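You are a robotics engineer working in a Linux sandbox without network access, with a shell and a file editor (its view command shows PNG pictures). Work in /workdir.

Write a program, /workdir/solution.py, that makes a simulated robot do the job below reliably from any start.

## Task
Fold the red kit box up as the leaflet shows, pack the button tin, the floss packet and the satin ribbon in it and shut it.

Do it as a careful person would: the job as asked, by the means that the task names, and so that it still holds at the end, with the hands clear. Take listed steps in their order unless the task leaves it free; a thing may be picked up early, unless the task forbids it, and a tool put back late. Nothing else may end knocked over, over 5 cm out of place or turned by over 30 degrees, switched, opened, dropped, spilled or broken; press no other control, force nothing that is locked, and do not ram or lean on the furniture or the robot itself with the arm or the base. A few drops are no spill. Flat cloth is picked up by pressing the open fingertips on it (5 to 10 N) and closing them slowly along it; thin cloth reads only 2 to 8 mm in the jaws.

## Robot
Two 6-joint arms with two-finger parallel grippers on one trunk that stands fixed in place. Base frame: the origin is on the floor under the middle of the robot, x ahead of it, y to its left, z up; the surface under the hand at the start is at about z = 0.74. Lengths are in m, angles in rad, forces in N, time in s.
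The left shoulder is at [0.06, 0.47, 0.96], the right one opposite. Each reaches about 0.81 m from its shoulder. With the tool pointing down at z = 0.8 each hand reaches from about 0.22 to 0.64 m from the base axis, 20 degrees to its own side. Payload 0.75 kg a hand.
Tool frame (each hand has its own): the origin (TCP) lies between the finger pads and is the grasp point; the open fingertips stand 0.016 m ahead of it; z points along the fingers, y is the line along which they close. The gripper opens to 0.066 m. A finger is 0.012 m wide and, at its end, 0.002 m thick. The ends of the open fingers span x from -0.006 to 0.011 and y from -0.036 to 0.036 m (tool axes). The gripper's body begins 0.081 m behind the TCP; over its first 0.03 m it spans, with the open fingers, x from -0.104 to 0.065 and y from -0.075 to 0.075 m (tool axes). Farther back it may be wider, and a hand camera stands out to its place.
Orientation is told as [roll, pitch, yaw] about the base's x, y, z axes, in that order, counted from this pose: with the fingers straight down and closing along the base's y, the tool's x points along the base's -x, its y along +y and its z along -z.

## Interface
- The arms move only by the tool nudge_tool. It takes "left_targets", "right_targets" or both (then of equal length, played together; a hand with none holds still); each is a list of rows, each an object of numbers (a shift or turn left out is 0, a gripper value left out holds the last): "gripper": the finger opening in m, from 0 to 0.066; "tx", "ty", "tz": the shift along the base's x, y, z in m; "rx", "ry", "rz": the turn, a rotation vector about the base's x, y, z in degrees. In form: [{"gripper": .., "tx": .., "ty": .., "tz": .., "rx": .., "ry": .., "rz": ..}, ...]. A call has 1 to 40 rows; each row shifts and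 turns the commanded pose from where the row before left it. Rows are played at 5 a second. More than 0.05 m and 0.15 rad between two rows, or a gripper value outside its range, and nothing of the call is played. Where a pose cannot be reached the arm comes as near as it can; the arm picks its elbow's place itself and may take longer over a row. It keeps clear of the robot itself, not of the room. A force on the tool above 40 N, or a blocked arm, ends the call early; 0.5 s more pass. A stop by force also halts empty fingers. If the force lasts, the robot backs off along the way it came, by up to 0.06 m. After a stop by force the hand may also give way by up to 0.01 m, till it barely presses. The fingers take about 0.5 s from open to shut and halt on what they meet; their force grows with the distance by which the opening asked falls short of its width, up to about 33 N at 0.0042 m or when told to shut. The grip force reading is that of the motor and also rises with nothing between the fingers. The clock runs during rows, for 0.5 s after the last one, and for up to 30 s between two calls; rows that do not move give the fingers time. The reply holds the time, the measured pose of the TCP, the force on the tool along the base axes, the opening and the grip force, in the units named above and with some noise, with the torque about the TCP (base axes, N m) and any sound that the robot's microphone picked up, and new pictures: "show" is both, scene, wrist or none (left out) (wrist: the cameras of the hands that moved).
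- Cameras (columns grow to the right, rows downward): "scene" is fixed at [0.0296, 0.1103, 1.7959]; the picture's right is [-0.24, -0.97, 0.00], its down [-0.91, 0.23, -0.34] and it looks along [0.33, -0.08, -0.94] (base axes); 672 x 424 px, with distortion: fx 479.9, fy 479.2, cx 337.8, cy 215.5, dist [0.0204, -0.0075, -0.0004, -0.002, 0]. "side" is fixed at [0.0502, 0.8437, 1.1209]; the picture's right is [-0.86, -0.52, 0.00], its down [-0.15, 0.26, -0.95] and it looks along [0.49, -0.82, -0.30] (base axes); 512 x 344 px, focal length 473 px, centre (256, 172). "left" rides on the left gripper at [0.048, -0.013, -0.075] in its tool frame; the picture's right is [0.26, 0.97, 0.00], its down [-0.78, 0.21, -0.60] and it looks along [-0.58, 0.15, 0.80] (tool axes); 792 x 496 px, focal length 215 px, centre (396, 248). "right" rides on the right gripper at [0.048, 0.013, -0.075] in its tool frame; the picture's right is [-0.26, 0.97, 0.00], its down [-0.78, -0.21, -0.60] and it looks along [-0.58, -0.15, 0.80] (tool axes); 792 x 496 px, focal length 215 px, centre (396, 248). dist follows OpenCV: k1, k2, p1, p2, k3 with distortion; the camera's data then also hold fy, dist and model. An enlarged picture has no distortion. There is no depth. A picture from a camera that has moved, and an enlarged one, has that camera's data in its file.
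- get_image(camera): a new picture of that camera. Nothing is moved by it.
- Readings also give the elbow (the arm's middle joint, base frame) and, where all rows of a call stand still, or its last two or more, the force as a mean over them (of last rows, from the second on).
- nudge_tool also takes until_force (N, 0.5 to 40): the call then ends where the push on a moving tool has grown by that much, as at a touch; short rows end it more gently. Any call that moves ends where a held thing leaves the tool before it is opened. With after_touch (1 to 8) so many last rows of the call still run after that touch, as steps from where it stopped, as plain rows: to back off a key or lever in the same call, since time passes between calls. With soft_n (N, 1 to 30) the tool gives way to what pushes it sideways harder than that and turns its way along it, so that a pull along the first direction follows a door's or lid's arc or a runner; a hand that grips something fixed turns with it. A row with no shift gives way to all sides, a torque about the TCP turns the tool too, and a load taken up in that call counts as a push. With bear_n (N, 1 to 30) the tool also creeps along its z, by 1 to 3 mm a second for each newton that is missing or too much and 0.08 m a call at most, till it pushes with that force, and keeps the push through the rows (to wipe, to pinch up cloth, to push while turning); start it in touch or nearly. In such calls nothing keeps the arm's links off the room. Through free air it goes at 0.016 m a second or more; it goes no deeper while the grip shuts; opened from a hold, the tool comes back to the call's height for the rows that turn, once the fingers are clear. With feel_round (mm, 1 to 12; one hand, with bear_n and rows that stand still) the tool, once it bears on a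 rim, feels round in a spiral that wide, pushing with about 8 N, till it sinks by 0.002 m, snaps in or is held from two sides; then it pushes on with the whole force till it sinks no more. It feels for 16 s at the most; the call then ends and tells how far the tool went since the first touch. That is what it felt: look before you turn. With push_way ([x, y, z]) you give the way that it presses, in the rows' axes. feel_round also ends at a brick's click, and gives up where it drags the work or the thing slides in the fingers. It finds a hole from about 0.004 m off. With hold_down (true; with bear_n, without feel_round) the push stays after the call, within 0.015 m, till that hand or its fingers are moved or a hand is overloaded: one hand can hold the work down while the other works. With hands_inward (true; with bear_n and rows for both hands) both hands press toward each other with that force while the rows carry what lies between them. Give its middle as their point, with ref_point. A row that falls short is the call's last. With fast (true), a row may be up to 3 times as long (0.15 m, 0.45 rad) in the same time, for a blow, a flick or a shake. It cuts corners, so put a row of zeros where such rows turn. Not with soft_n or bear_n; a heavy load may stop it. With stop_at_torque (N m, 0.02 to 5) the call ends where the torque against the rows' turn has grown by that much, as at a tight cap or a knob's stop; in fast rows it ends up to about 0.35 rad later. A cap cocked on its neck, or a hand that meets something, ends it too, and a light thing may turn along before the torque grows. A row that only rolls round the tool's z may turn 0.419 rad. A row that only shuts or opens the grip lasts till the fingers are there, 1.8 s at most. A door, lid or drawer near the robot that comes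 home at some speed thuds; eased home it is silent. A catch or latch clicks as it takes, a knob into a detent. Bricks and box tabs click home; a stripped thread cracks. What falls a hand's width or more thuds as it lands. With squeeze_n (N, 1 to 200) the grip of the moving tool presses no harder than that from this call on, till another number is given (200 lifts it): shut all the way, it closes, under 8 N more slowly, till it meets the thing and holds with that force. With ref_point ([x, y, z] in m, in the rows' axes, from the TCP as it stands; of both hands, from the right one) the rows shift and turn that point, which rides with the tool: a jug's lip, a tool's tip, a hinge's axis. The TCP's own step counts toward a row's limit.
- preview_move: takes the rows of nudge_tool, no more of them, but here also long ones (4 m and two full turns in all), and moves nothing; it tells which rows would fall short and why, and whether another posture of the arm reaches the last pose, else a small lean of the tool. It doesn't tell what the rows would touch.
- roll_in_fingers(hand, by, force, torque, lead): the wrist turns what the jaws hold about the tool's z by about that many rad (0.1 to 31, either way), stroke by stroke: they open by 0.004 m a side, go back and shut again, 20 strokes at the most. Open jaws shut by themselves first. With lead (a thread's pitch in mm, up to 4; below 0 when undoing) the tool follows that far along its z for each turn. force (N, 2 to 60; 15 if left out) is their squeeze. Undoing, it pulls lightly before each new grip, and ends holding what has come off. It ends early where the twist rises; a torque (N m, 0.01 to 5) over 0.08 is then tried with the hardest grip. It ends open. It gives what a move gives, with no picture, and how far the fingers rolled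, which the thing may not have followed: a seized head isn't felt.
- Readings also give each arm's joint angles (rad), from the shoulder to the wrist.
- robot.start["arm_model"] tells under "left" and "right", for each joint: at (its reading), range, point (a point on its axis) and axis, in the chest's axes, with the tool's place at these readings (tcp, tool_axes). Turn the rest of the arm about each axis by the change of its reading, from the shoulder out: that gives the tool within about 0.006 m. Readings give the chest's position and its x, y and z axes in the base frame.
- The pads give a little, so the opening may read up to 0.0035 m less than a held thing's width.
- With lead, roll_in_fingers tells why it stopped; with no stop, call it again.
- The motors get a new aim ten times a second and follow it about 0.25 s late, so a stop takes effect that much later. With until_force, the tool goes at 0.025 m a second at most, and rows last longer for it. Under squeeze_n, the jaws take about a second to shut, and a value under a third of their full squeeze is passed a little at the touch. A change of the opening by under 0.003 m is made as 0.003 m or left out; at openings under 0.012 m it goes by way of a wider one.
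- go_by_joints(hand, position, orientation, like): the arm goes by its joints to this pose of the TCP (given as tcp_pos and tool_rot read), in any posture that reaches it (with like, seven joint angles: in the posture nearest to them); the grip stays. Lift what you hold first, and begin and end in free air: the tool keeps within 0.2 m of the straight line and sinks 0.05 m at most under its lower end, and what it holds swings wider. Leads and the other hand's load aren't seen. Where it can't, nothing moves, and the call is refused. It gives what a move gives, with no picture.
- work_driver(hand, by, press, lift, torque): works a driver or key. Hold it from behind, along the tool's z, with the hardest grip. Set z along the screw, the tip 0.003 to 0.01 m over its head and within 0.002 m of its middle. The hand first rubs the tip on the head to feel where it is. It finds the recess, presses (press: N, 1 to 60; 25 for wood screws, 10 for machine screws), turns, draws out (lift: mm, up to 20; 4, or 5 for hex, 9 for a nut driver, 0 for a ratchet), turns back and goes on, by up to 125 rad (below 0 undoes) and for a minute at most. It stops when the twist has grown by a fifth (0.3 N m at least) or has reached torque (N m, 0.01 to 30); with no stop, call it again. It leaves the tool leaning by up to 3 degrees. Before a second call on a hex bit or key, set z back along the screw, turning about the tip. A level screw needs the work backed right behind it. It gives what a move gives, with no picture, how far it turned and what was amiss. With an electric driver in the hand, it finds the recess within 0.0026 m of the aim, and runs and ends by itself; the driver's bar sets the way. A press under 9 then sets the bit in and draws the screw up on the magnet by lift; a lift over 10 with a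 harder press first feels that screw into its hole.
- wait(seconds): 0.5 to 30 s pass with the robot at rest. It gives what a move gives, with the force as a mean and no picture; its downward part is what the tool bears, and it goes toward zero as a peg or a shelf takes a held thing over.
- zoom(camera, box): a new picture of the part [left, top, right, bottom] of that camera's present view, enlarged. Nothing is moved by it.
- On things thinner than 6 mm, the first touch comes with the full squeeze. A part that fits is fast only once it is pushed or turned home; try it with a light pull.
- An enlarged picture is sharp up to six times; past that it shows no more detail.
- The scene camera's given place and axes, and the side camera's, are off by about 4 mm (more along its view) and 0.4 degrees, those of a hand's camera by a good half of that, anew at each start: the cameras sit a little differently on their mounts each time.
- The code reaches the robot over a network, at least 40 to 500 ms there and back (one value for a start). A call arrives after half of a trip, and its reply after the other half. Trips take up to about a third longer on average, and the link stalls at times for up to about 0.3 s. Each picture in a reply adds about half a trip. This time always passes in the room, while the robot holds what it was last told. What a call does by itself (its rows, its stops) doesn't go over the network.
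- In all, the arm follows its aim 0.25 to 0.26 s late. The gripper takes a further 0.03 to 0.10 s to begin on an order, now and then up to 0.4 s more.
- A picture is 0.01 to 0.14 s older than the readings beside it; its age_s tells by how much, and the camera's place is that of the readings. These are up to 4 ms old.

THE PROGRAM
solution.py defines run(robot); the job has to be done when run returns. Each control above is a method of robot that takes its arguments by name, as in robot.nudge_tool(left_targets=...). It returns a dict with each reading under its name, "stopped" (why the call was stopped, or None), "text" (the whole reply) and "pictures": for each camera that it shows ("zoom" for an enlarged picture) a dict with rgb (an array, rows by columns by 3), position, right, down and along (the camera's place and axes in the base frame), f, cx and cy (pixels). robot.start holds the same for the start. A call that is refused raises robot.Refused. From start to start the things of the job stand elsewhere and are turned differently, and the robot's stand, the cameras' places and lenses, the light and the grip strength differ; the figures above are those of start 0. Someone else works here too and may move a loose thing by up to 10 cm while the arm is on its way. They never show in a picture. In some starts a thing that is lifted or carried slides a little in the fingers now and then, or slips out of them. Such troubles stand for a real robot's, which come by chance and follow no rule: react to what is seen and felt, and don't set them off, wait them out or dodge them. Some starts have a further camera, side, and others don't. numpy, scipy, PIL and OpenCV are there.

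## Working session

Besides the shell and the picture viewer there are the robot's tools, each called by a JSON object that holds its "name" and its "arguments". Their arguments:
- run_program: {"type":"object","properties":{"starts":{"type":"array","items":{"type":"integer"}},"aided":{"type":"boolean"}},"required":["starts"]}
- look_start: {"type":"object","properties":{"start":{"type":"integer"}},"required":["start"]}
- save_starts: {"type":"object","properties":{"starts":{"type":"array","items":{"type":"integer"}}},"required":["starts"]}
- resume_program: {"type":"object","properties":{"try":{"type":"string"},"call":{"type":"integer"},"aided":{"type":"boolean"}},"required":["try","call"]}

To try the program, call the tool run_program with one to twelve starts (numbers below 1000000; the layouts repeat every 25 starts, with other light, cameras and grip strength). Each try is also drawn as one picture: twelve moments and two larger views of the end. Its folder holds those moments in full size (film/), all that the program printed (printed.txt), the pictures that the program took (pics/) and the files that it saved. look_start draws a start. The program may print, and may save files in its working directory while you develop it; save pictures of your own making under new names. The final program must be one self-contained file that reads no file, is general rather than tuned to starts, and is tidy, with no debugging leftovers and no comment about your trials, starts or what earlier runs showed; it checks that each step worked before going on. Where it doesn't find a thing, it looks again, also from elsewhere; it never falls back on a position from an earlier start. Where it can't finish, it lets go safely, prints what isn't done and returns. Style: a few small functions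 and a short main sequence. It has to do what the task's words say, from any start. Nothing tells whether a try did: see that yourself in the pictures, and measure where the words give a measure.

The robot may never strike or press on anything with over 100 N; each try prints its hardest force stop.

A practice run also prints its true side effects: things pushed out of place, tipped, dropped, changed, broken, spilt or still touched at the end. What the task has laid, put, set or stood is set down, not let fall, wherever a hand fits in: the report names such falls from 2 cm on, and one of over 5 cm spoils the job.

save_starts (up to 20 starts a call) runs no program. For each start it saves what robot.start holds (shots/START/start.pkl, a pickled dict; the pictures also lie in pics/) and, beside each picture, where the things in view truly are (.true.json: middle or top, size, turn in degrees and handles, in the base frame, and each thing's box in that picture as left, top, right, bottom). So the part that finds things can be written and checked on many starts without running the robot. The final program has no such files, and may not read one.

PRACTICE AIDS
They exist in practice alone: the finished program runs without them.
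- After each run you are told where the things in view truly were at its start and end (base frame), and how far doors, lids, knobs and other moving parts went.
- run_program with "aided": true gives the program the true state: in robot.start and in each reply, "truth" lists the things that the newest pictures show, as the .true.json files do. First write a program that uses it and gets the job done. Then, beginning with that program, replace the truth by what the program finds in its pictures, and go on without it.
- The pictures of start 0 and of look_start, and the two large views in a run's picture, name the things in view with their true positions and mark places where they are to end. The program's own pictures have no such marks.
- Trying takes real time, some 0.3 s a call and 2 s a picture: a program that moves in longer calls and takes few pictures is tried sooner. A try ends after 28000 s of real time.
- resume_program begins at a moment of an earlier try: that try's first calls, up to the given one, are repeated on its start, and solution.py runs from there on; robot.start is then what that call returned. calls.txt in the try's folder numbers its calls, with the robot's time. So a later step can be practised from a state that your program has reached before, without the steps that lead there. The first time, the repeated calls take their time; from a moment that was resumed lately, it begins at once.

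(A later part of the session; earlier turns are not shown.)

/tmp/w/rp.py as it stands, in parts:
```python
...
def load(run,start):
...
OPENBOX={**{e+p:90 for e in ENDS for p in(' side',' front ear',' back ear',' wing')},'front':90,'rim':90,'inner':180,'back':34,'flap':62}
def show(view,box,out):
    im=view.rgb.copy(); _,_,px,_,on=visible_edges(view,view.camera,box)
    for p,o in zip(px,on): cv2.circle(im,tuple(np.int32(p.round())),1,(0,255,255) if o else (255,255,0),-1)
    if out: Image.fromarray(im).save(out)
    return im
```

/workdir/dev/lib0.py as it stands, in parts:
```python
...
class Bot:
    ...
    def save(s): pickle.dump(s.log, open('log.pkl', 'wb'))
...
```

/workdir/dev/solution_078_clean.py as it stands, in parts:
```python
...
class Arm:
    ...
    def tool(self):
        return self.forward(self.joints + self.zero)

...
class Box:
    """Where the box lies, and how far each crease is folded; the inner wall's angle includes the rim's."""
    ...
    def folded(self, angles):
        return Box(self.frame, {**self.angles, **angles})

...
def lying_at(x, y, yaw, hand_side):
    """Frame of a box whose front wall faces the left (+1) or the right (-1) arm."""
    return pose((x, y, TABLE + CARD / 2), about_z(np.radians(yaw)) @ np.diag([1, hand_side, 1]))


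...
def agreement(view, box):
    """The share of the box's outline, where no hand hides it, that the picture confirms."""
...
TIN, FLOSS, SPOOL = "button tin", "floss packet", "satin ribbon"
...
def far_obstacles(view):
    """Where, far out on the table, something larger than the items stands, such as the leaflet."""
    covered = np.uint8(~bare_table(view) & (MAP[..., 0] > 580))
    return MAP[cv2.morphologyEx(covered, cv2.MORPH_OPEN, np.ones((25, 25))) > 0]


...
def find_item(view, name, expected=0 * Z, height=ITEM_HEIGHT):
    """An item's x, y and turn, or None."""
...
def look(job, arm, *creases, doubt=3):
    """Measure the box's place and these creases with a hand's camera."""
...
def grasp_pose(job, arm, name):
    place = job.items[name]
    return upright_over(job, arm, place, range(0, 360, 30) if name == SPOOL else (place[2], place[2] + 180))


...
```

View /tmp/w/t47.png

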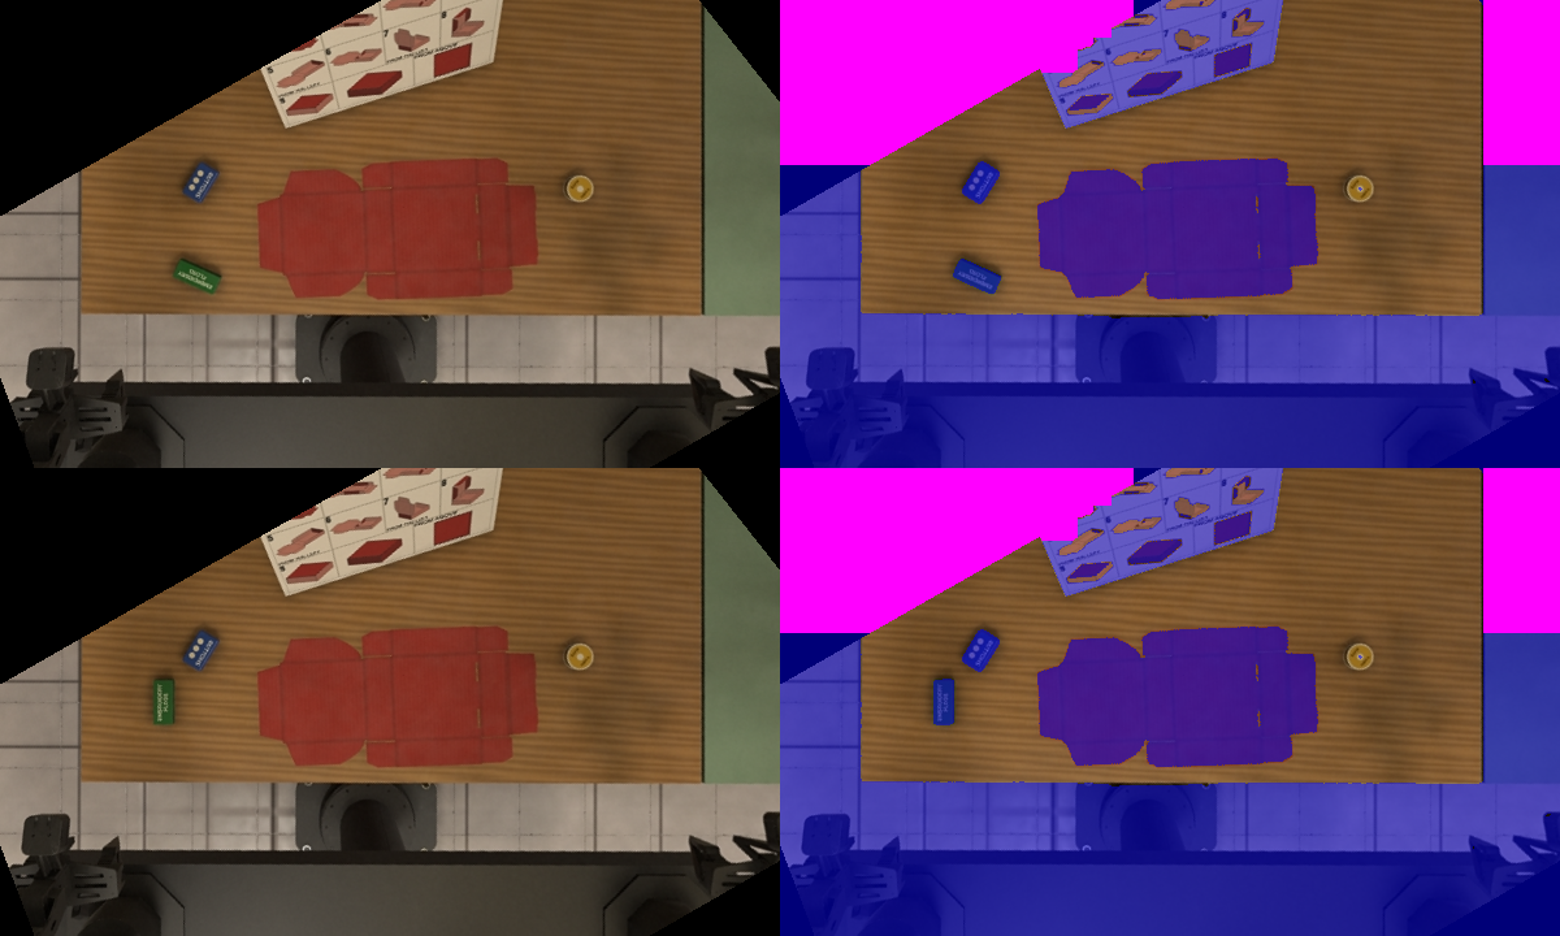

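```bash
cd /workdir; cat > /tmp/w/mont.py <<'E'
import sys,glob
from PIL import Image, ImageDraw
run,a,b=sys.argv[1],int(sys.argv[2]),int(sys.argv[3])
fs=[f for f in sorted(glob.glob(f'/workdir/runs/{run}/pics/*.png')) if a<=int(f.split('/')[-1][:3])<=b]
n=5; w,h=380,238
W=Image.new('RGB',(w*n,h*((len(fs)+n-1)//n)))
for k,f in enumerate(fs):
    im=Image.open(f).convert('RGB').resize((w,h)); ImageDraw.Draw(im).text((4,4),f.split('/')[-1],fill='yellow'); W.paste(im,(w*(k%n),h*(k//n)))
W.save('/tmp/w/m.png'); print(len(fs))
E
ls runs/078_start134/pics | grep png | sed 's/.png//;s/_left/L/;s/_right/R/;s/_scene/S/' | tr '\n' ' '; echo;  ls runs/078_start91/pics | grep png | sed 's/.png//;s/_left/L/;s/_right/R/;s/_scene/S/' | tr '\n' ' '; echo; ls runs/078_start93/pics | grep png | sed 's/.png//;s/_left/L/;s/_right/R/;s/_scene/S/' | tr '\n' ' '
```

```text
000L 000R 000S 000_side 004S 006L 009L 011L 014L 017L 021R 024R 026R 029R 032R 035S 036S 037S 040S 043L 046L 051L 057L 068R 070S 075R 081R 088R 094R 102R 103S 113R 114S 118R 124R 132R 133S 138R 146R 148R 155R 157S 166R 167S 171R 177R 183R 188R 194R 199R 206R 207S 212R 218R 224R 225S 259R 260S 264L 271L 272S 280R 281S 285L 291L 292S 300R 301S 305L 310L 317L 318S 326R 327S 331L 336L 343L 344S 349L 354L 359L 366L 367S 375R 376S 380L 389L 397L 401L 403L 405L 407L 411S 414L 416L 418L 420L 424S 427L 429L 431L 433L 437S 440L 442L 444L 446L 450S 453L 455L 457L 459L 463S 466L 468L 470L 472L 476S 479L 481L 483L 485L 489S 492L 494L 496L 498L 502S 510R 513L 515L 517L 519L 523S 526L 528L 530L 532L 536S 539L 541L 543L 545L 549S 552L 554L 556L 558L 562S 565L 567L 569L 571L 577L 579L 584L 585L 590L 593L 596L 600L 601L 606L 609R 611R 615R 616R 621R 624S 627R 644R 645R 
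000L 000R 000S 000_side 004S 006L 009L 011L 014L 016L 020R 023R 025R 028R 030R 033S 034S 035S 038S 042L 044L 049L 055L 060S 063R 066R 072R 078R 089L 090S 098L 100S 104L 111L 117L 123L 130L 131S 140L 141S 145L 151L 158L 165L 166S 171L 179L 181L 188L 189S 198L 199S 203L 209L 214L 221L 222S 227L 233L 239L 240S 273L 274S 278R 285R 286S 294L 295S 299R 305R 306S 314L 315S 319R 324R 331R 332S 340L 341S 345R 350R 355R 362R 363S 368R 373R 378R 384R 389R 394R 399R 405R 410R 415R 425L 426S 430R 435R 440R 446R 451R 457R 458S 466L 467S 471R 480R 488R 492L 494L 498L 499L 504L 507L 509L 513L 514L 520L 523R 525R 529R 530R 535R 538S 541L 559L 560L 
000L 000R 000S 000_side 004S 006L 009L 011L 014L 016L 020R 023R 025R 028R 030R 033S 034S 035S 038S 040L 045S 048R 051R 061R 063R 070R 076R 087L 088S 093L 099L 107L 108S 118L 119S 123L 129L 135L 143L 144S 149L 157L 159L 166L 167S 176L 177S 181L 187L 192L 198L 204L 209L 216L 217S 222L 228L 234L 235S 268L 269S 273R 280R 281S 289L 290S 294R 300R 301S 309L 310S 314R 319R 326R 327S 335L 336S 340R 345R 352R 353S 358R 363R 370R 371S 379L 380S 384R 393R 401R 405L 407L 411L 412L 418L 421L 423L 434L 437L 440L 445L 446L 451L 454R 456R 460R 461R 466R 470S 473L 491L 492L 
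```

```bash
cd /workdir; python3 /tmp/w/mont.py 078_start134 401 450; cp /tmp/w/m.png /tmp/w/m1.png; cat > /tmp/w/p134.py <<'E'
exec(open('/tmp/w/rp.py').read())
job,files,view=load('078',134)
job.obstacles=far_obstacles(view(36)[0])
for f in files:
    n=int(os.path.basename(f)[:3])
    if n in (37,376) or 401<=n<=440 or 560<=n<=580:
        v,a=view(f); p=find_item(v,TIN)
        if p is not None: job.items[TIN]=p
        print(os.path.basename(f),p,a and a.tool[:3,3],a and round(np.degrees(np.arccos(-a.tool[2,2]))), 'grasp' if grasp_pose(job,job.arms[0],TIN) is not None else 'far')
E
python3 /tmp/w/p134.py
```

```text
20
cal 10 1.3 [430.5 -53.9] 11.2 -1
037_scene.png [645.8 395.3 -41.1] None None far
376_scene.png [646.1 395.  -41.6] None None far
401_left.png [644.6 390.9 -42.1] [643.  394.5 847.7] 22 far
403_left.png [643.8 390.9 -40.7] [640.6 391.7 805.6] 22 grasp
405_left.png [644.4 390.  -41.2] [645.2 390.6 789.9] 0 far
407_left.png [643.7 391.  -40.5] [640.1 390.6 806.1] 22 grasp
411_scene.png [645.9 395.3 -41.6] None None far
414_left.png [644.2 390.7 -41.3] [640.1 394.2 826.7] 22 far
416_left.png [643.9 391.  -40.8] [639.3 391.1 803.3] 21 grasp
418_left.png [644.5 390.4 -41.4] [642.6 389.9 785.9] 1 far
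420_left.png [644.  391.2 -40.6] [640.9 390.1 806.2] 22 grasp
424_scene.png [645.9 395.3 -41.6] None None far
427_left.png [644.5 390.9 -42.4] [643.  394.9 847.4] 22 far
429_left.png [643.9 390.8 -41.2] [641.2 392.7 803.4] 22 grasp
431_left.png [644.9 390.  -41.3] [643.9 391.5 788.4] 0 far
433_left.png [643.9 390.9 -40.5] [640.1 390.7 804.7] 22 grasp
437_scene.png [645.8 395.4 -41.8] None None far
440_left.png [644.1 391.1 -42.2] [642.7 395.8 829.4] 22 grasp
562_scene.png [645.8 395.4 -41.8] None None far
565_left.png [644.2 390.8 -42.5] [641.6 395.  848.3] 22 far
567_left.png [644.  390.8 -41.3] [641.3 391.4 804.1] 21 grasp
569_left.png [644.9 390.1 -41.3] [645.5 391.2 787.8] 0 far
571_left.png [644.1 391.1 -40.7] [640.6 390.6 805.8] 22 grasp
577_left.png [576.4 398.2 -41.3] [574.5 399.5 811.8] 0 grasp
579_left.png [576.3 398.5 -41.1] [576.8 398.1 788. ] 0 grasp
```

View /tmp/w/m1.png

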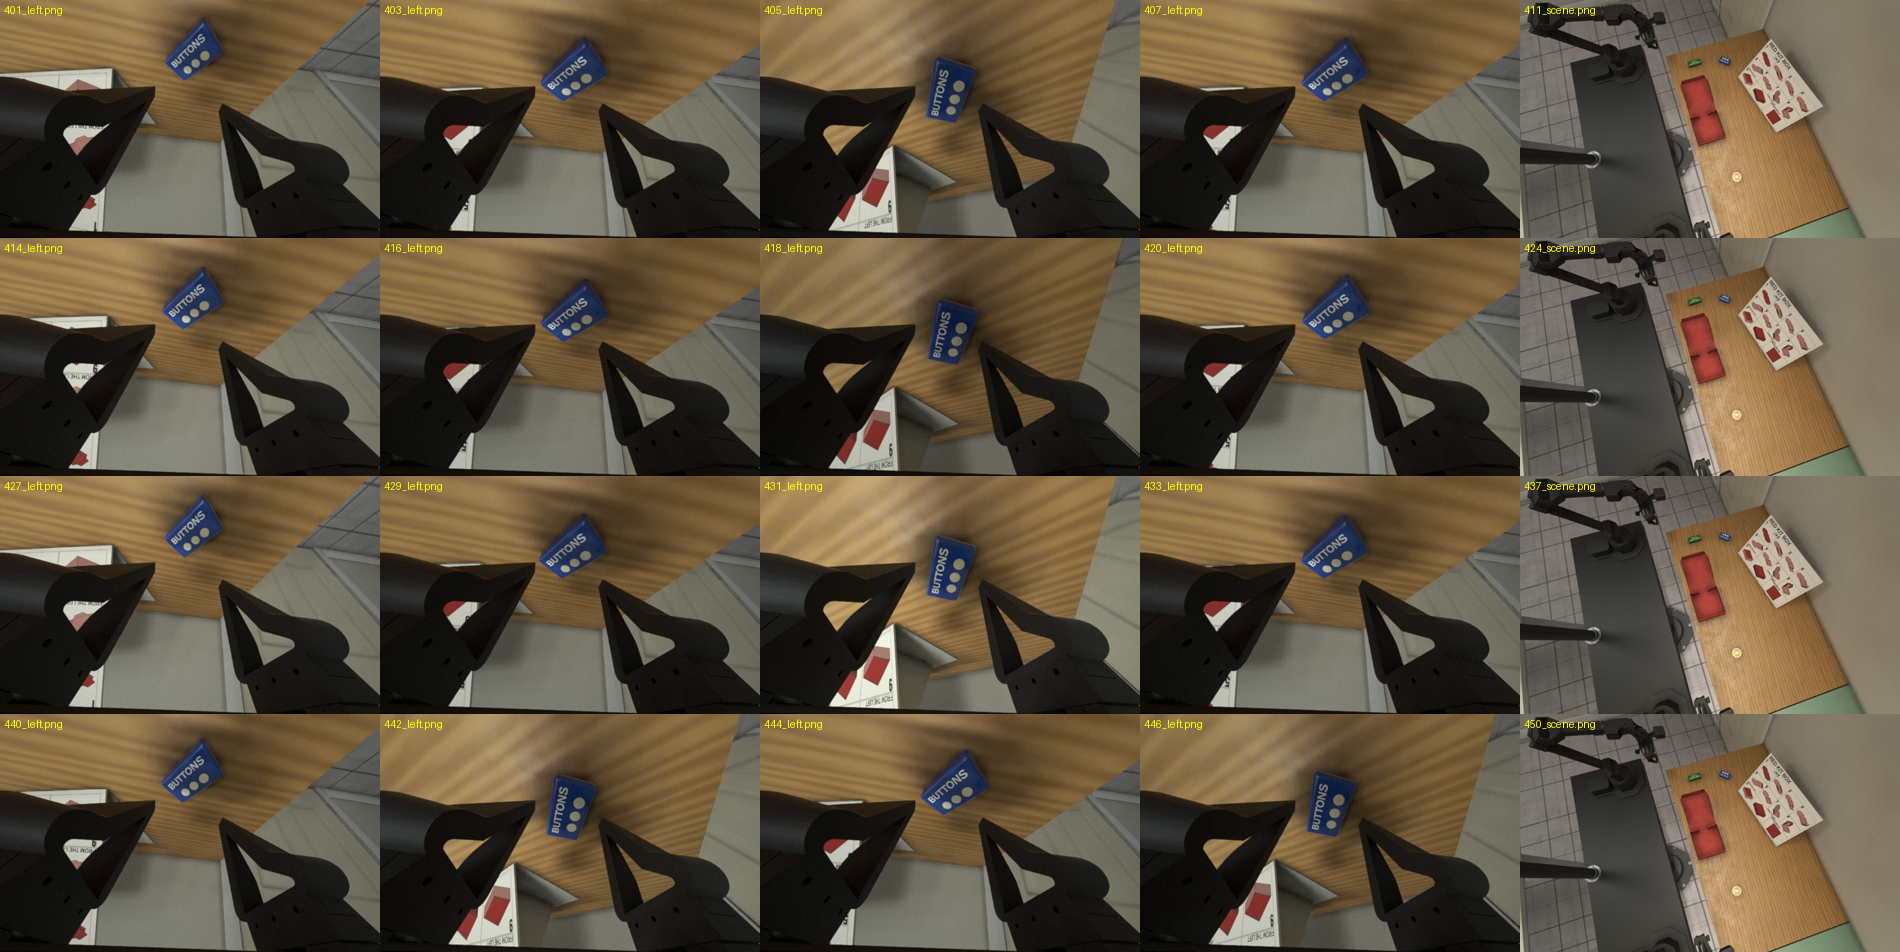

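```bash
cd /workdir; cat > /tmp/w/p91.py <<'E'
exec(open('/tmp/w/rp.py').read())
job,files,view=load('078',91)
job.box=Box(lying_at(430,170,0,job.side)).folded({**OPENBOX,'back':0,'flap':0,'near wing':0})
ims=[]
seq=[(340,10,(),{}),(345,3,('near wing',),{}),(362,3,('near wing',),{'near wing':90})]+[(n,3,('flap',),{}) for n in(368,373,378,384,389,394,399,405,410,415)]+[(425,8,(),{})]+[(n,3,('flap',),{}) for n in(430,435,440,446,451,457)]
for n,doubt,cr,pre in seq:
    v,a=view(n); job.view=lambda arm:v; job.box.angles.update(pre)
    try: look(job,a,*cr,doubt=doubt)
    except Trouble as t: print(t)
    b=job.box
    print(n,a.name,a.tool[:3,3],f"{b.frame[:2,3]} {b.yaw:.1f} flap {b.angles['flap']:.0f} a={agreement(v,b):.2f}")
    if n in(368,373,378,384,415,435,446,451): ims.append(show(v,b,None))
ims.append(cv2.resize(view(426)[0].rgb,(792,496)))
Image.fromarray(np.vstack([np.hstack(ims[k:k+3]) for k in(0,3,6)])).resize((1900,1190)).save('/tmp/w/t91.png')
for a in job.arms: print(np.degrees(a.zero),a.mount[:3,3])
E
python3 /tmp/w/p91.py; cat dev/lift.py | head -50
```

```text
cal 10 1.3 [370.   47.3] -26.9 1
340 left [429.3 340.6 851.9] [432.4 166.6] 0.1 flap 0 a=1.00
345 right [ 433.3 -193.5  850.4] [430.2 167.7] 0.4 flap 0 a=1.00
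362 right [ 438.8 -192.7  849.9] [428.9 167.1] 1.6 flap 0 a=1.00
368 right [ 438.6 -193.4  850.3] [428.9 166.3] 1.7 flap -2 a=1.00
373 right [ 444.8 -180.1  769.3] [428.9 165.6] 1.7 flap -1 a=1.00
378 right [ 445.  -180.6  769.9] [429.1 165.8] 1.7 flap -1 a=0.99
384 right [ 445.1 -183.   775.8] [428.9 165.7] 1.7 flap -2 a=0.99
389 right [ 445.4 -180.9  769.4] [429.1 165.7] 1.7 flap -1 a=0.99
394 right [ 445.  -179.4  769.5] [429. 166.] 1.7 flap -0 a=1.00
399 right [ 446.6 -183.1  775.8] [428.8 165.6] 1.8 flap -1 a=1.00
405 right [ 445.1 -180.5  768.7] [429.2 165.7] 1.7 flap -1 a=0.99
410 right [ 444.9 -179.7  769.1] [429.1 165.7] 1.7 flap -1 a=0.99
415 right [ 445.5 -182.6  775.1] [429.1 165.7] 1.7 flap -1 a=0.99
425 left [425.1 334.8 847.2] [430.1 164.7] 1.7 flap -1 a=1.00
430 right [ 441.3 -193.8  848.7] [428.7 165.8] 1.6 flap -2 a=0.99
435 right [ 445.6 -180.9  768.7] [429.3 164.8] 1.6 flap -0 a=1.00
440 right [ 445.6 -181.5  768.4] [429.2 164.9] 1.6 flap 0 a=0.99
446 right [ 445.6 -184.9  774.3] [428.6 164.4] 1.7 flap 2 a=0.99
451 right [ 445.5 -180.9  769.8] [429.5 165.1] 1.5 flap 28 a=0.97
457 right [ 439.9 -195.1  851.1] [429.  164.9] 1.6 flap 63 a=0.97
[-1.5  0.1 -0.2  3.  -0.9 -5. ] [-1.2  0.8  1.3]
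[ 0.   0.2 -0.1 -0.9  0.7 -1.7] [ 0.8 -0.4 -0.8]
def trial(job, arm, name, along, length, R, P=10, N=6, settle=2, opening=40, top=10):
    flat, out = Box(job.box.frame), PANELS[name][1]; outward = flat.way(out)
    tip = fingertip(R, opening, outward if opening else None, [-Z, -outward])
    def at(radius, angle=0, above=0): return pose(flat.folded({name: angle}).spot(name, along, radius, above - CARD / 2) - tip, R)
    if not arm.reaches(at(length + 22, above=12), at(length, 12)): return 'x\n', 0
    job.fly(arm, at(length + 22, above=12), opening)
    arm.send(arm.move(at(length + 6)) + arm.bear(-N * Z - 6 * outward) + arm.move(at(length - 2), speed=15) + arm.bear(-N * Z - (P + 2) * outward) + 2 * [STILL])
    arm.send(arm.bear(-P * outward) + settle * [STILL])
    o = []
    for stage in ((2, 6, 10), (15,), (20,), (25,), (30,), (36,), (42,)):
        rows = []
        for angle in stage:
            arm.load = -P * flat.folded({name: angle / 2}).way(out, name); rows += arm.step(arm.solve(at(length - 2, angle)))
        arm.send(rows); job.picture(arm.name); a = true_box(job)[0].angles[name]; p = arm.tool[:3, 3] + tip
        o.append(f"{a:.0f}(h{p[2] - TABLE:.0f} r{(p - flat.spot(name, along, 0)) @ outward:.0f} F{job.robot.last[arm.name + '_wrist_force'] @ outward:.0f})")
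        if a < 3: break
    arm.send(arm.bear(0 * Z) + arm.move(at(length + 10, angle), at(length + 22, 12)))
    job.picture(arm.name); rest = true_box(job)[0].angles[name]
    return ' '.join(o) + f' R{rest:.1f}\n', rest
V = [(14,22,{}),(14,0,dict(P=15)),(5,10,dict(P=15)),(25,0,dict(P=15)),(35,0,{})]
def script(job):
    steps(job, 'cal')
    for name, place, arm, along, length in (('flap', (430, 150), job.rear, 0, 44.8), ('inner', (391, -25), job.front, 0, 50)):
        bring(job, *place); out = PANELS[name][1]; lat = X if out[1] else -Y
        if name == 'flap': press(job, job.front, (0, -160, CARD / 2), job.box.axes((0, 26), Y), job.box.way(-5 * Y) - 25 * Z)
        elif name == 'inner': hold(job, job.rear, 91, job.box.way(5 * Y), lean=33)
        else: press(job, job.front, (-35, -195, CARD / 2), job.box.axes((0, 22), Y), job.box.way(5 * X) - 25 * Z)
        survey(job, arm, name); o = []
        for a, b, kw in V:
            if name == 'inner' and a < 10: o.append('x'); continue
            try: t, rest = trial(job, arm, name, along, length, job.box.axes((a * out + b * lat)[:2], lat), **kw)
            except Trouble as e: t, rest = 'T\n', 0
            print('RES', name, a, b, kw, t, end='')
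            if rest > 4: break
    let_go(job)
```

View /tmp/w/t91.png

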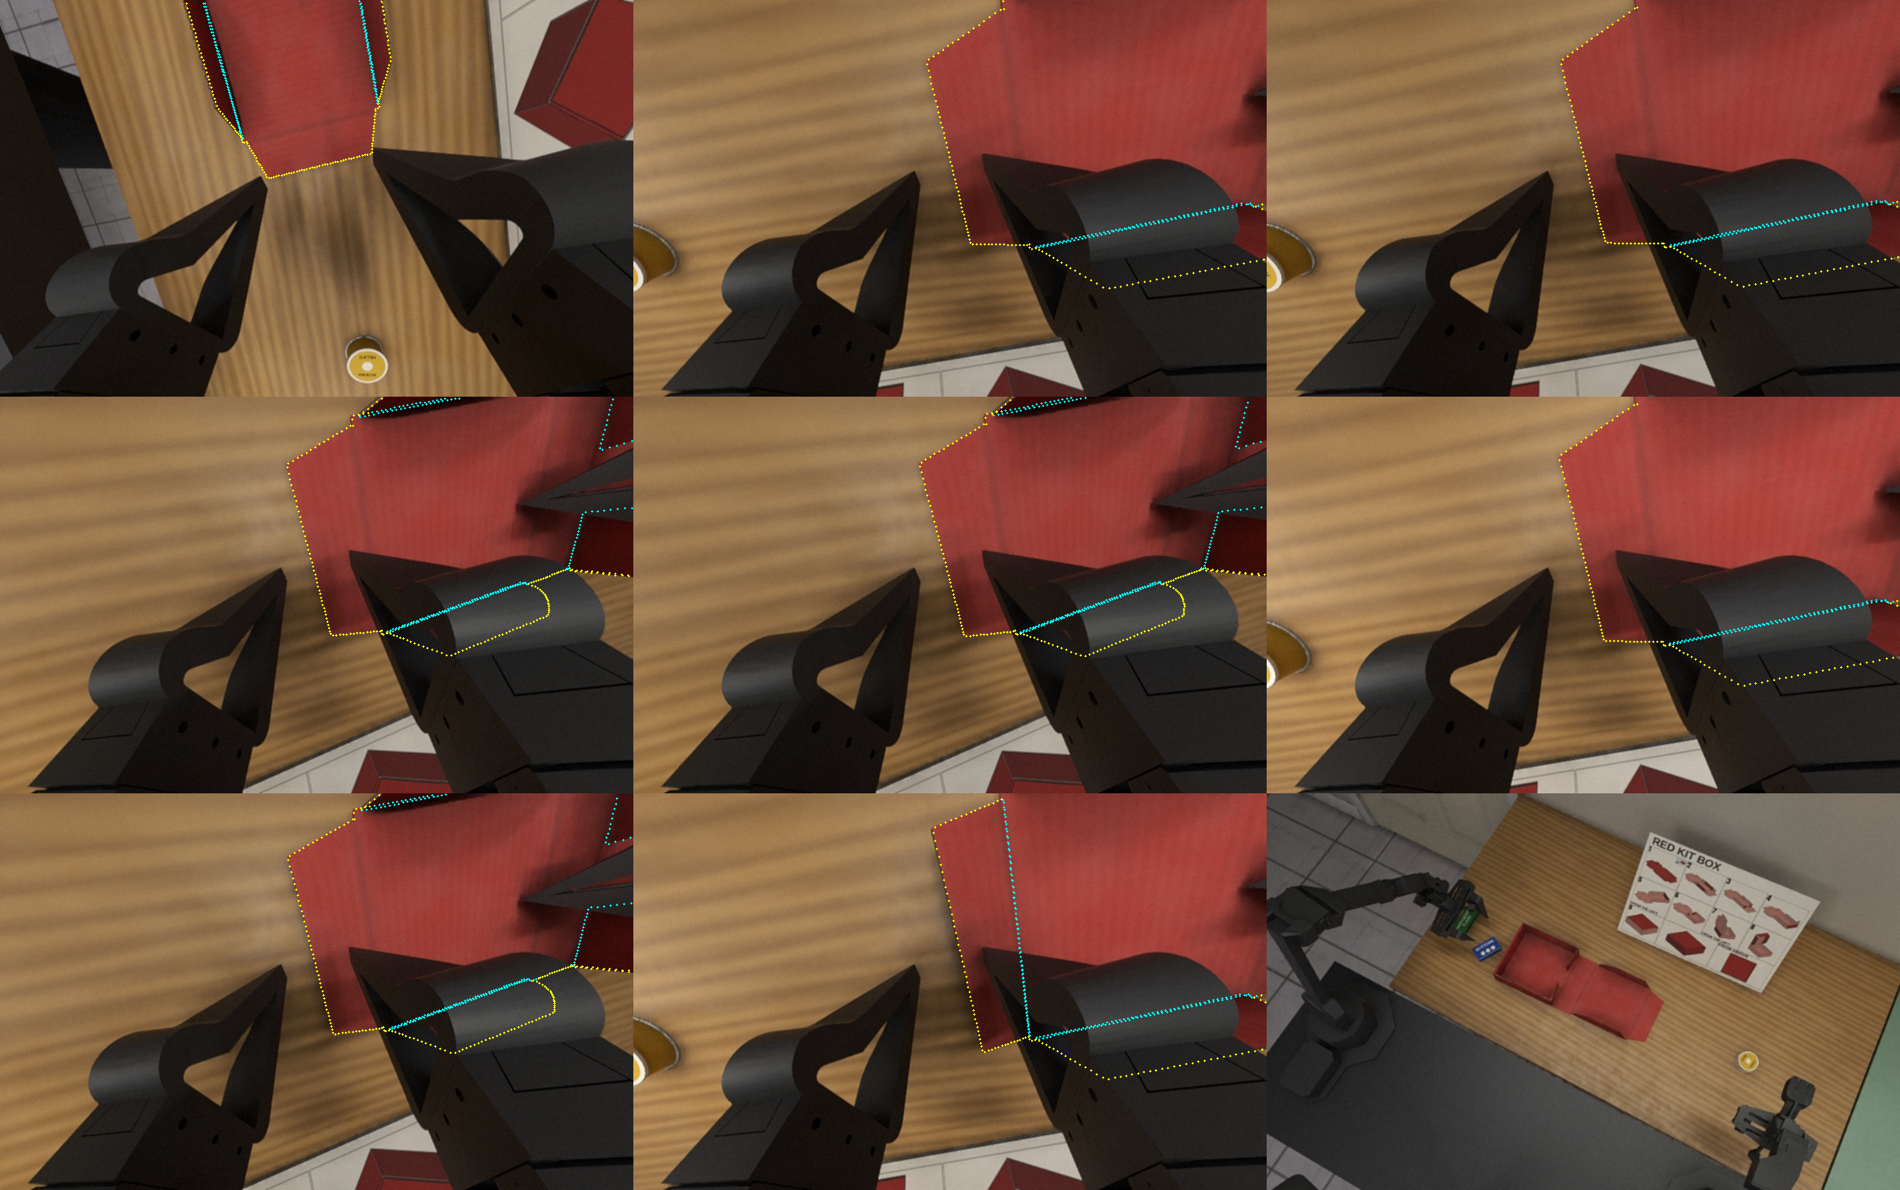

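```bash
cd /workdir; cat src/g_pack.py
```

```text
# --------------------------------------------------------------- the items

PLACES_IN_BOX = {TIN: (28, 30), FLOSS: (-30, 23), SPOOL: (21, -42)}
WORK_AREAS = [(595, -320, 165), (535, -395, 275)]  # far limit, limit on the lid's side, limit on the front's
GRASP_HEIGHT = 4
HAND_OUTLINE = [(-115, 0, 0), (0, 78, 0), (62, 0, 0), (0, -78, 0)]


def half_spans(name, yaw):
    """How far an item that is turned by yaw reaches along x and along y."""
    return norm(about_z(np.radians(yaw))[:2, :2] * ITEMS[name], axis=1) / 2


def in_work_area(job, places, spans):
    x, y = places[..., 0], job.side * places[..., 1]
    return np.any([(x < far + spans[0]) & (low - spans[1] < y) & (y < high + spans[1])
                   for far, low, high in WORK_AREAS], axis=0)


def over_card(box, places):
    """Which of these places on the table the box covers."""
    return (first_hit(panel_frames(box), 1e5 * Z, level(places, 0).reshape(-1, 3))[0] >= 0).reshape(places.shape[:-1])


def in_the_way(job, name):
    """Whether an item lies where the folding needs room, or on the card, which would drag it along."""
    place = job.items[name]
    footprint = np.mgrid[-0.5:0.5:5j, -0.5:0.5:5j].T * ITEMS[name] @ about_z(np.radians(place[2]))[:2, :2].T
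    return in_work_area(job, place, half_spans(name, place[2])) or over_card(job.box, footprint + place[:2]).any()


def in_box(job, name):
    place = job.items[name]
    middle = carry(inv(job.box.frame), level(place[:2], 0))[:2]
    return np.all(abs(middle) + half_spans(name, place[2] - job.box.yaw) < 86)


def room_around(job, name, places):
    """The distance from these places to the nearest other item."""
    return np.min([norm(places - place[:2], axis=-1) for other, place in job.items.items() if other != name], axis=0)


def locate(job, name):
    job.items[name] = search(job, "the " + name, lambda view: find_item(view, name))


def sight(job, view, name, expected=None):
    """Note where the view shows an item. False if it doesn't."""
    place = find_item(view, name, job.items.get(name, 0 * Z) if expected is None else expected)
    if place is not None:
        job.items[name] = place
    return place is not None


def clear_of_obstacles(job, T):
    """The gripper's body is high enough to overhang the foot of the leaflet, which leans back."""
    corners = carry(T, HAND_OUTLINE)[:, :2]
    return all(xy[0] < 632 or norm(job.obstacles - xy, axis=1).min(initial=99) > 30 for xy in corners)


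def upright_over(job, arm, place, yaws):
    """The easiest pose with the fingers straight down around an item at this place, or None."""
    poses = [pose(level(place[:2], GRASP_HEIGHT + 16), tool_axes(Z, about_z(np.radians(yaw))[:, 0])) for yaw in yaws]
    farther = pose([5, -5 * arm.side, 0])
    poses = [T for T in poses if arm.reaches(T, farther @ T, raised(T, 75)) and clear_of_obstacles(job, T)]
    return min(poses, key=lambda T: norm(rotation_between(arm.goal, T)), default=None)


def grasp_pose(job, arm, name):
    place = job.items[name]
    return upright_over(job, arm, place, range(0, 360, 30) if name == SPOOL else (place[2], place[2] + 180))


def leaning_onto(job, arm, name):
    """The pose for an item that is too far off for an upright grasp: around the spool, or on top of the others."""
    place = level(job.items[name][:2], GRASP_HEIGHT if name == SPOOL else ITEM_HEIGHT)
    home = unit((arm.shoulder - place) * [1, 1, 0])
    for short, lean in product((0, 6, 12), np.arange(0.4, 1.3, 0.05)):
        R = tool_axes(Z + lean * home, -home)
        T = pose(place + short * home - fingertip(R, SHUT, toward=[-Z]), R)
        if arm.reaches(pose(-7 * home) @ T, T, raised(T, 75)):
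            return T
    raise Trouble(f"the {name} is out of reach")


def approach(job, arm, name):
    T = grasp_pose(job, arm, name)
    return leaning_onto(job, arm, name) if T is None else T


def close_in(job, arm, name, height):
    """Come down over an item, and follow it if it has been moved. False if it is lost from sight."""
    job.fly(arm, raised(approach(job, arm, name), height), OPEN)
    for attempt in range(4):
        if not sight(job, job.view(arm), name):
            return False
        T = raised(approach(job, arm, name), 28)
        if norm(T[:3, 3] - arm.goal[:3, 3]) < 5 and norm(rotation_between(arm.goal, T)) < 6:
            return True
        arm.fly(T, height=85)
    return False


def pull_in(job, arm, name):
    """Slide an item toward the shoulder: the spool between the fingers, the others under a fingertip."""
    place, T = job.items[name][:2], approach(job, arm, name)
    home = unit((arm.shoulder - T[:3, 3]) * [1, 1, 0])
    ways = [70 * about_z(angle) @ home for angle in (0, 0.4, -0.4, 0.8, -0.8)]
    way = max(ways, key=lambda way: min(105, room_around(job, name, place + way[:2])))
    while not arm.reaches(pose(way) @ T, raised(pose(way) @ T, 30)) and norm(way) > 5:
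        way *= 0.8
    if name != SPOOL:
        T = pose(-4 * home) @ T
        arm.grip(SHUT)
        arm.send(arm.move(T, speed=30) + arm.bear(-7 * Z) + arm.move(pose(way) @ T))
        let_up(arm)
    elif grasp(job, arm, name):
        arm.go(pose(way) @ arm.goal)
        release(arm)
    job.items[name][:2] += way[:2]


def grasp(job, arm, name):
    """Take the item that the hand is right over. False if the fingers don't find it."""
    arm.go(pose((arm.goal - arm.tool)[:3, 3]) @ approach(job, arm, name), speed=30)
    if abs(arm.grip(SHUT, squeeze=8) - ITEMS[name][1]) < 7:
        arm.taken_at = arm.goal
    else:
        arm.grip(OPEN)
    return arm.taken_at is not None


def release(arm):
    arm.grip(min(OPEN, arm.opening + 12))
    arm.taken_at = None
    arm.go(arm.above(arm.goal, 90), speed=80)


def carry_to(job, arm, place, rim, height):
    """Carry the held item at this height to just over the rim around a place."""
    T = upright_over(job, arm, place, (place[2], place[2] + 180))
    if T is None:
        raise Trouble(f"the {arm.name} hand can't set anything down at {np.round(place[:2])}")
    if arm.goal[0, 3] > 530:
        arm.fly(pose((510 - arm.goal[0, 3]) * X) @ arm.above(arm.goal, height), height=height)
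    arm.fly(raised(T, rim + 14), height=height)


def set_down(job, arm, name, place, floor):
    """See how the item sits in the fingers, set it down at the place, and see where it lies."""
    drop = arm.tool[2, 3] - (TABLE + GRASP_HEIGHT + 16)
    held = find_item(job.view(arm), name, arm.tool[:3, 3], ITEM_HEIGHT + drop)
    over = pose([*(place[:2] - (arm.tool[:2, 3] if held is None else held[:2])), 0]) @ arm.goal
    arm.go(raised(over, -5), raised(over, floor - drop), speed=40)
    release(arm)
    arm.grip(OPEN)
    if not sight(job, job.view(arm), name, place):
        locate(job, name)


def relocate(job, name, done, put):
    """Pick an item up and put it elsewhere, till it is seen to lie where it should."""
    for attempt in range(8):
        if done():
            return
        arm, other = job.arms if job.items[name][1] > 0 else job.arms[::-1]
        park(other)
        if not close_in(job, arm, name, 70 - 18 * (attempt % 2)):
            locate(job, name)
        elif grasp_pose(job, arm, name) is None:
            pull_in(job, arm, name)
        elif not done() and grasp(job, arm, name):
            put(arm)
    raise Trouble(f"the {name} can't be moved")


def parking_place(job, view, name):
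    """A bare spot on the item's side of the table that the folding doesn't need, or None."""
    place = job.items[name]
    side = np.sign(place[1])
    bare = bare_table(view) | (norm(MAP - place[:2], axis=-1) < 0.5 * ITEMS[name][0] + 8)
    bare &= ~over_card(job.box, MAP)
    free = (cv2.erode(np.uint8(bare), np.ones((48, 26))) > 0) & ~in_work_area(job, MAP, (55, 36))
    free &= (room_around(job, name, MAP) > 105) & (abs(MAP[..., 0] - 435) < 135) & (side * MAP[..., 1] > 0)
    return min(MAP[free], key=lambda spot: norm(spot - (450, 400 * side)), default=None)


def move_aside(job, name):
    def put(arm):
        carry_to(job, arm, spot, 0, max(62, job.box.top + 40))
        set_down(job, arm, name, spot, 0)
        park(arm)

    if in_the_way(job, name):
        spot = np.r_[search(job, "room for the " + name, lambda view: parking_place(job, view, name)), 0]
        relocate(job, name, lambda: not in_the_way(job, name), put)


def clear_table(job):
    """Move the items out of the part of the table that the folding needs."""
    view = job.scene()
    for name in ITEMS:
        if not sight(job, view, name) and name not in job.items:
            locate(job, name)
    for name in sorted(ITEMS, key=lambda name: job.items[name][0]):
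        move_aside(job, name)


def pack(job, name):
    def spot():
        x, y = PLACES_IN_BOX[name]
        return np.r_[carry(job.box.frame, (x, job.side * y, 0))[:2], job.box.yaw + 90]

    def put(arm):
        carry_to(job, arm, spot(), 53, 90 if arm is job.front else job.box.top + 42)
        y = job.box.frame[1, 3]
        look(job, arm)
        job.box.frame[1, 3] = y  # the item and the fingers hide the walls that would tell y
        set_down(job, arm, name, spot(), CARD)

    relocate(job, name, lambda: in_box(job, name), put)
```

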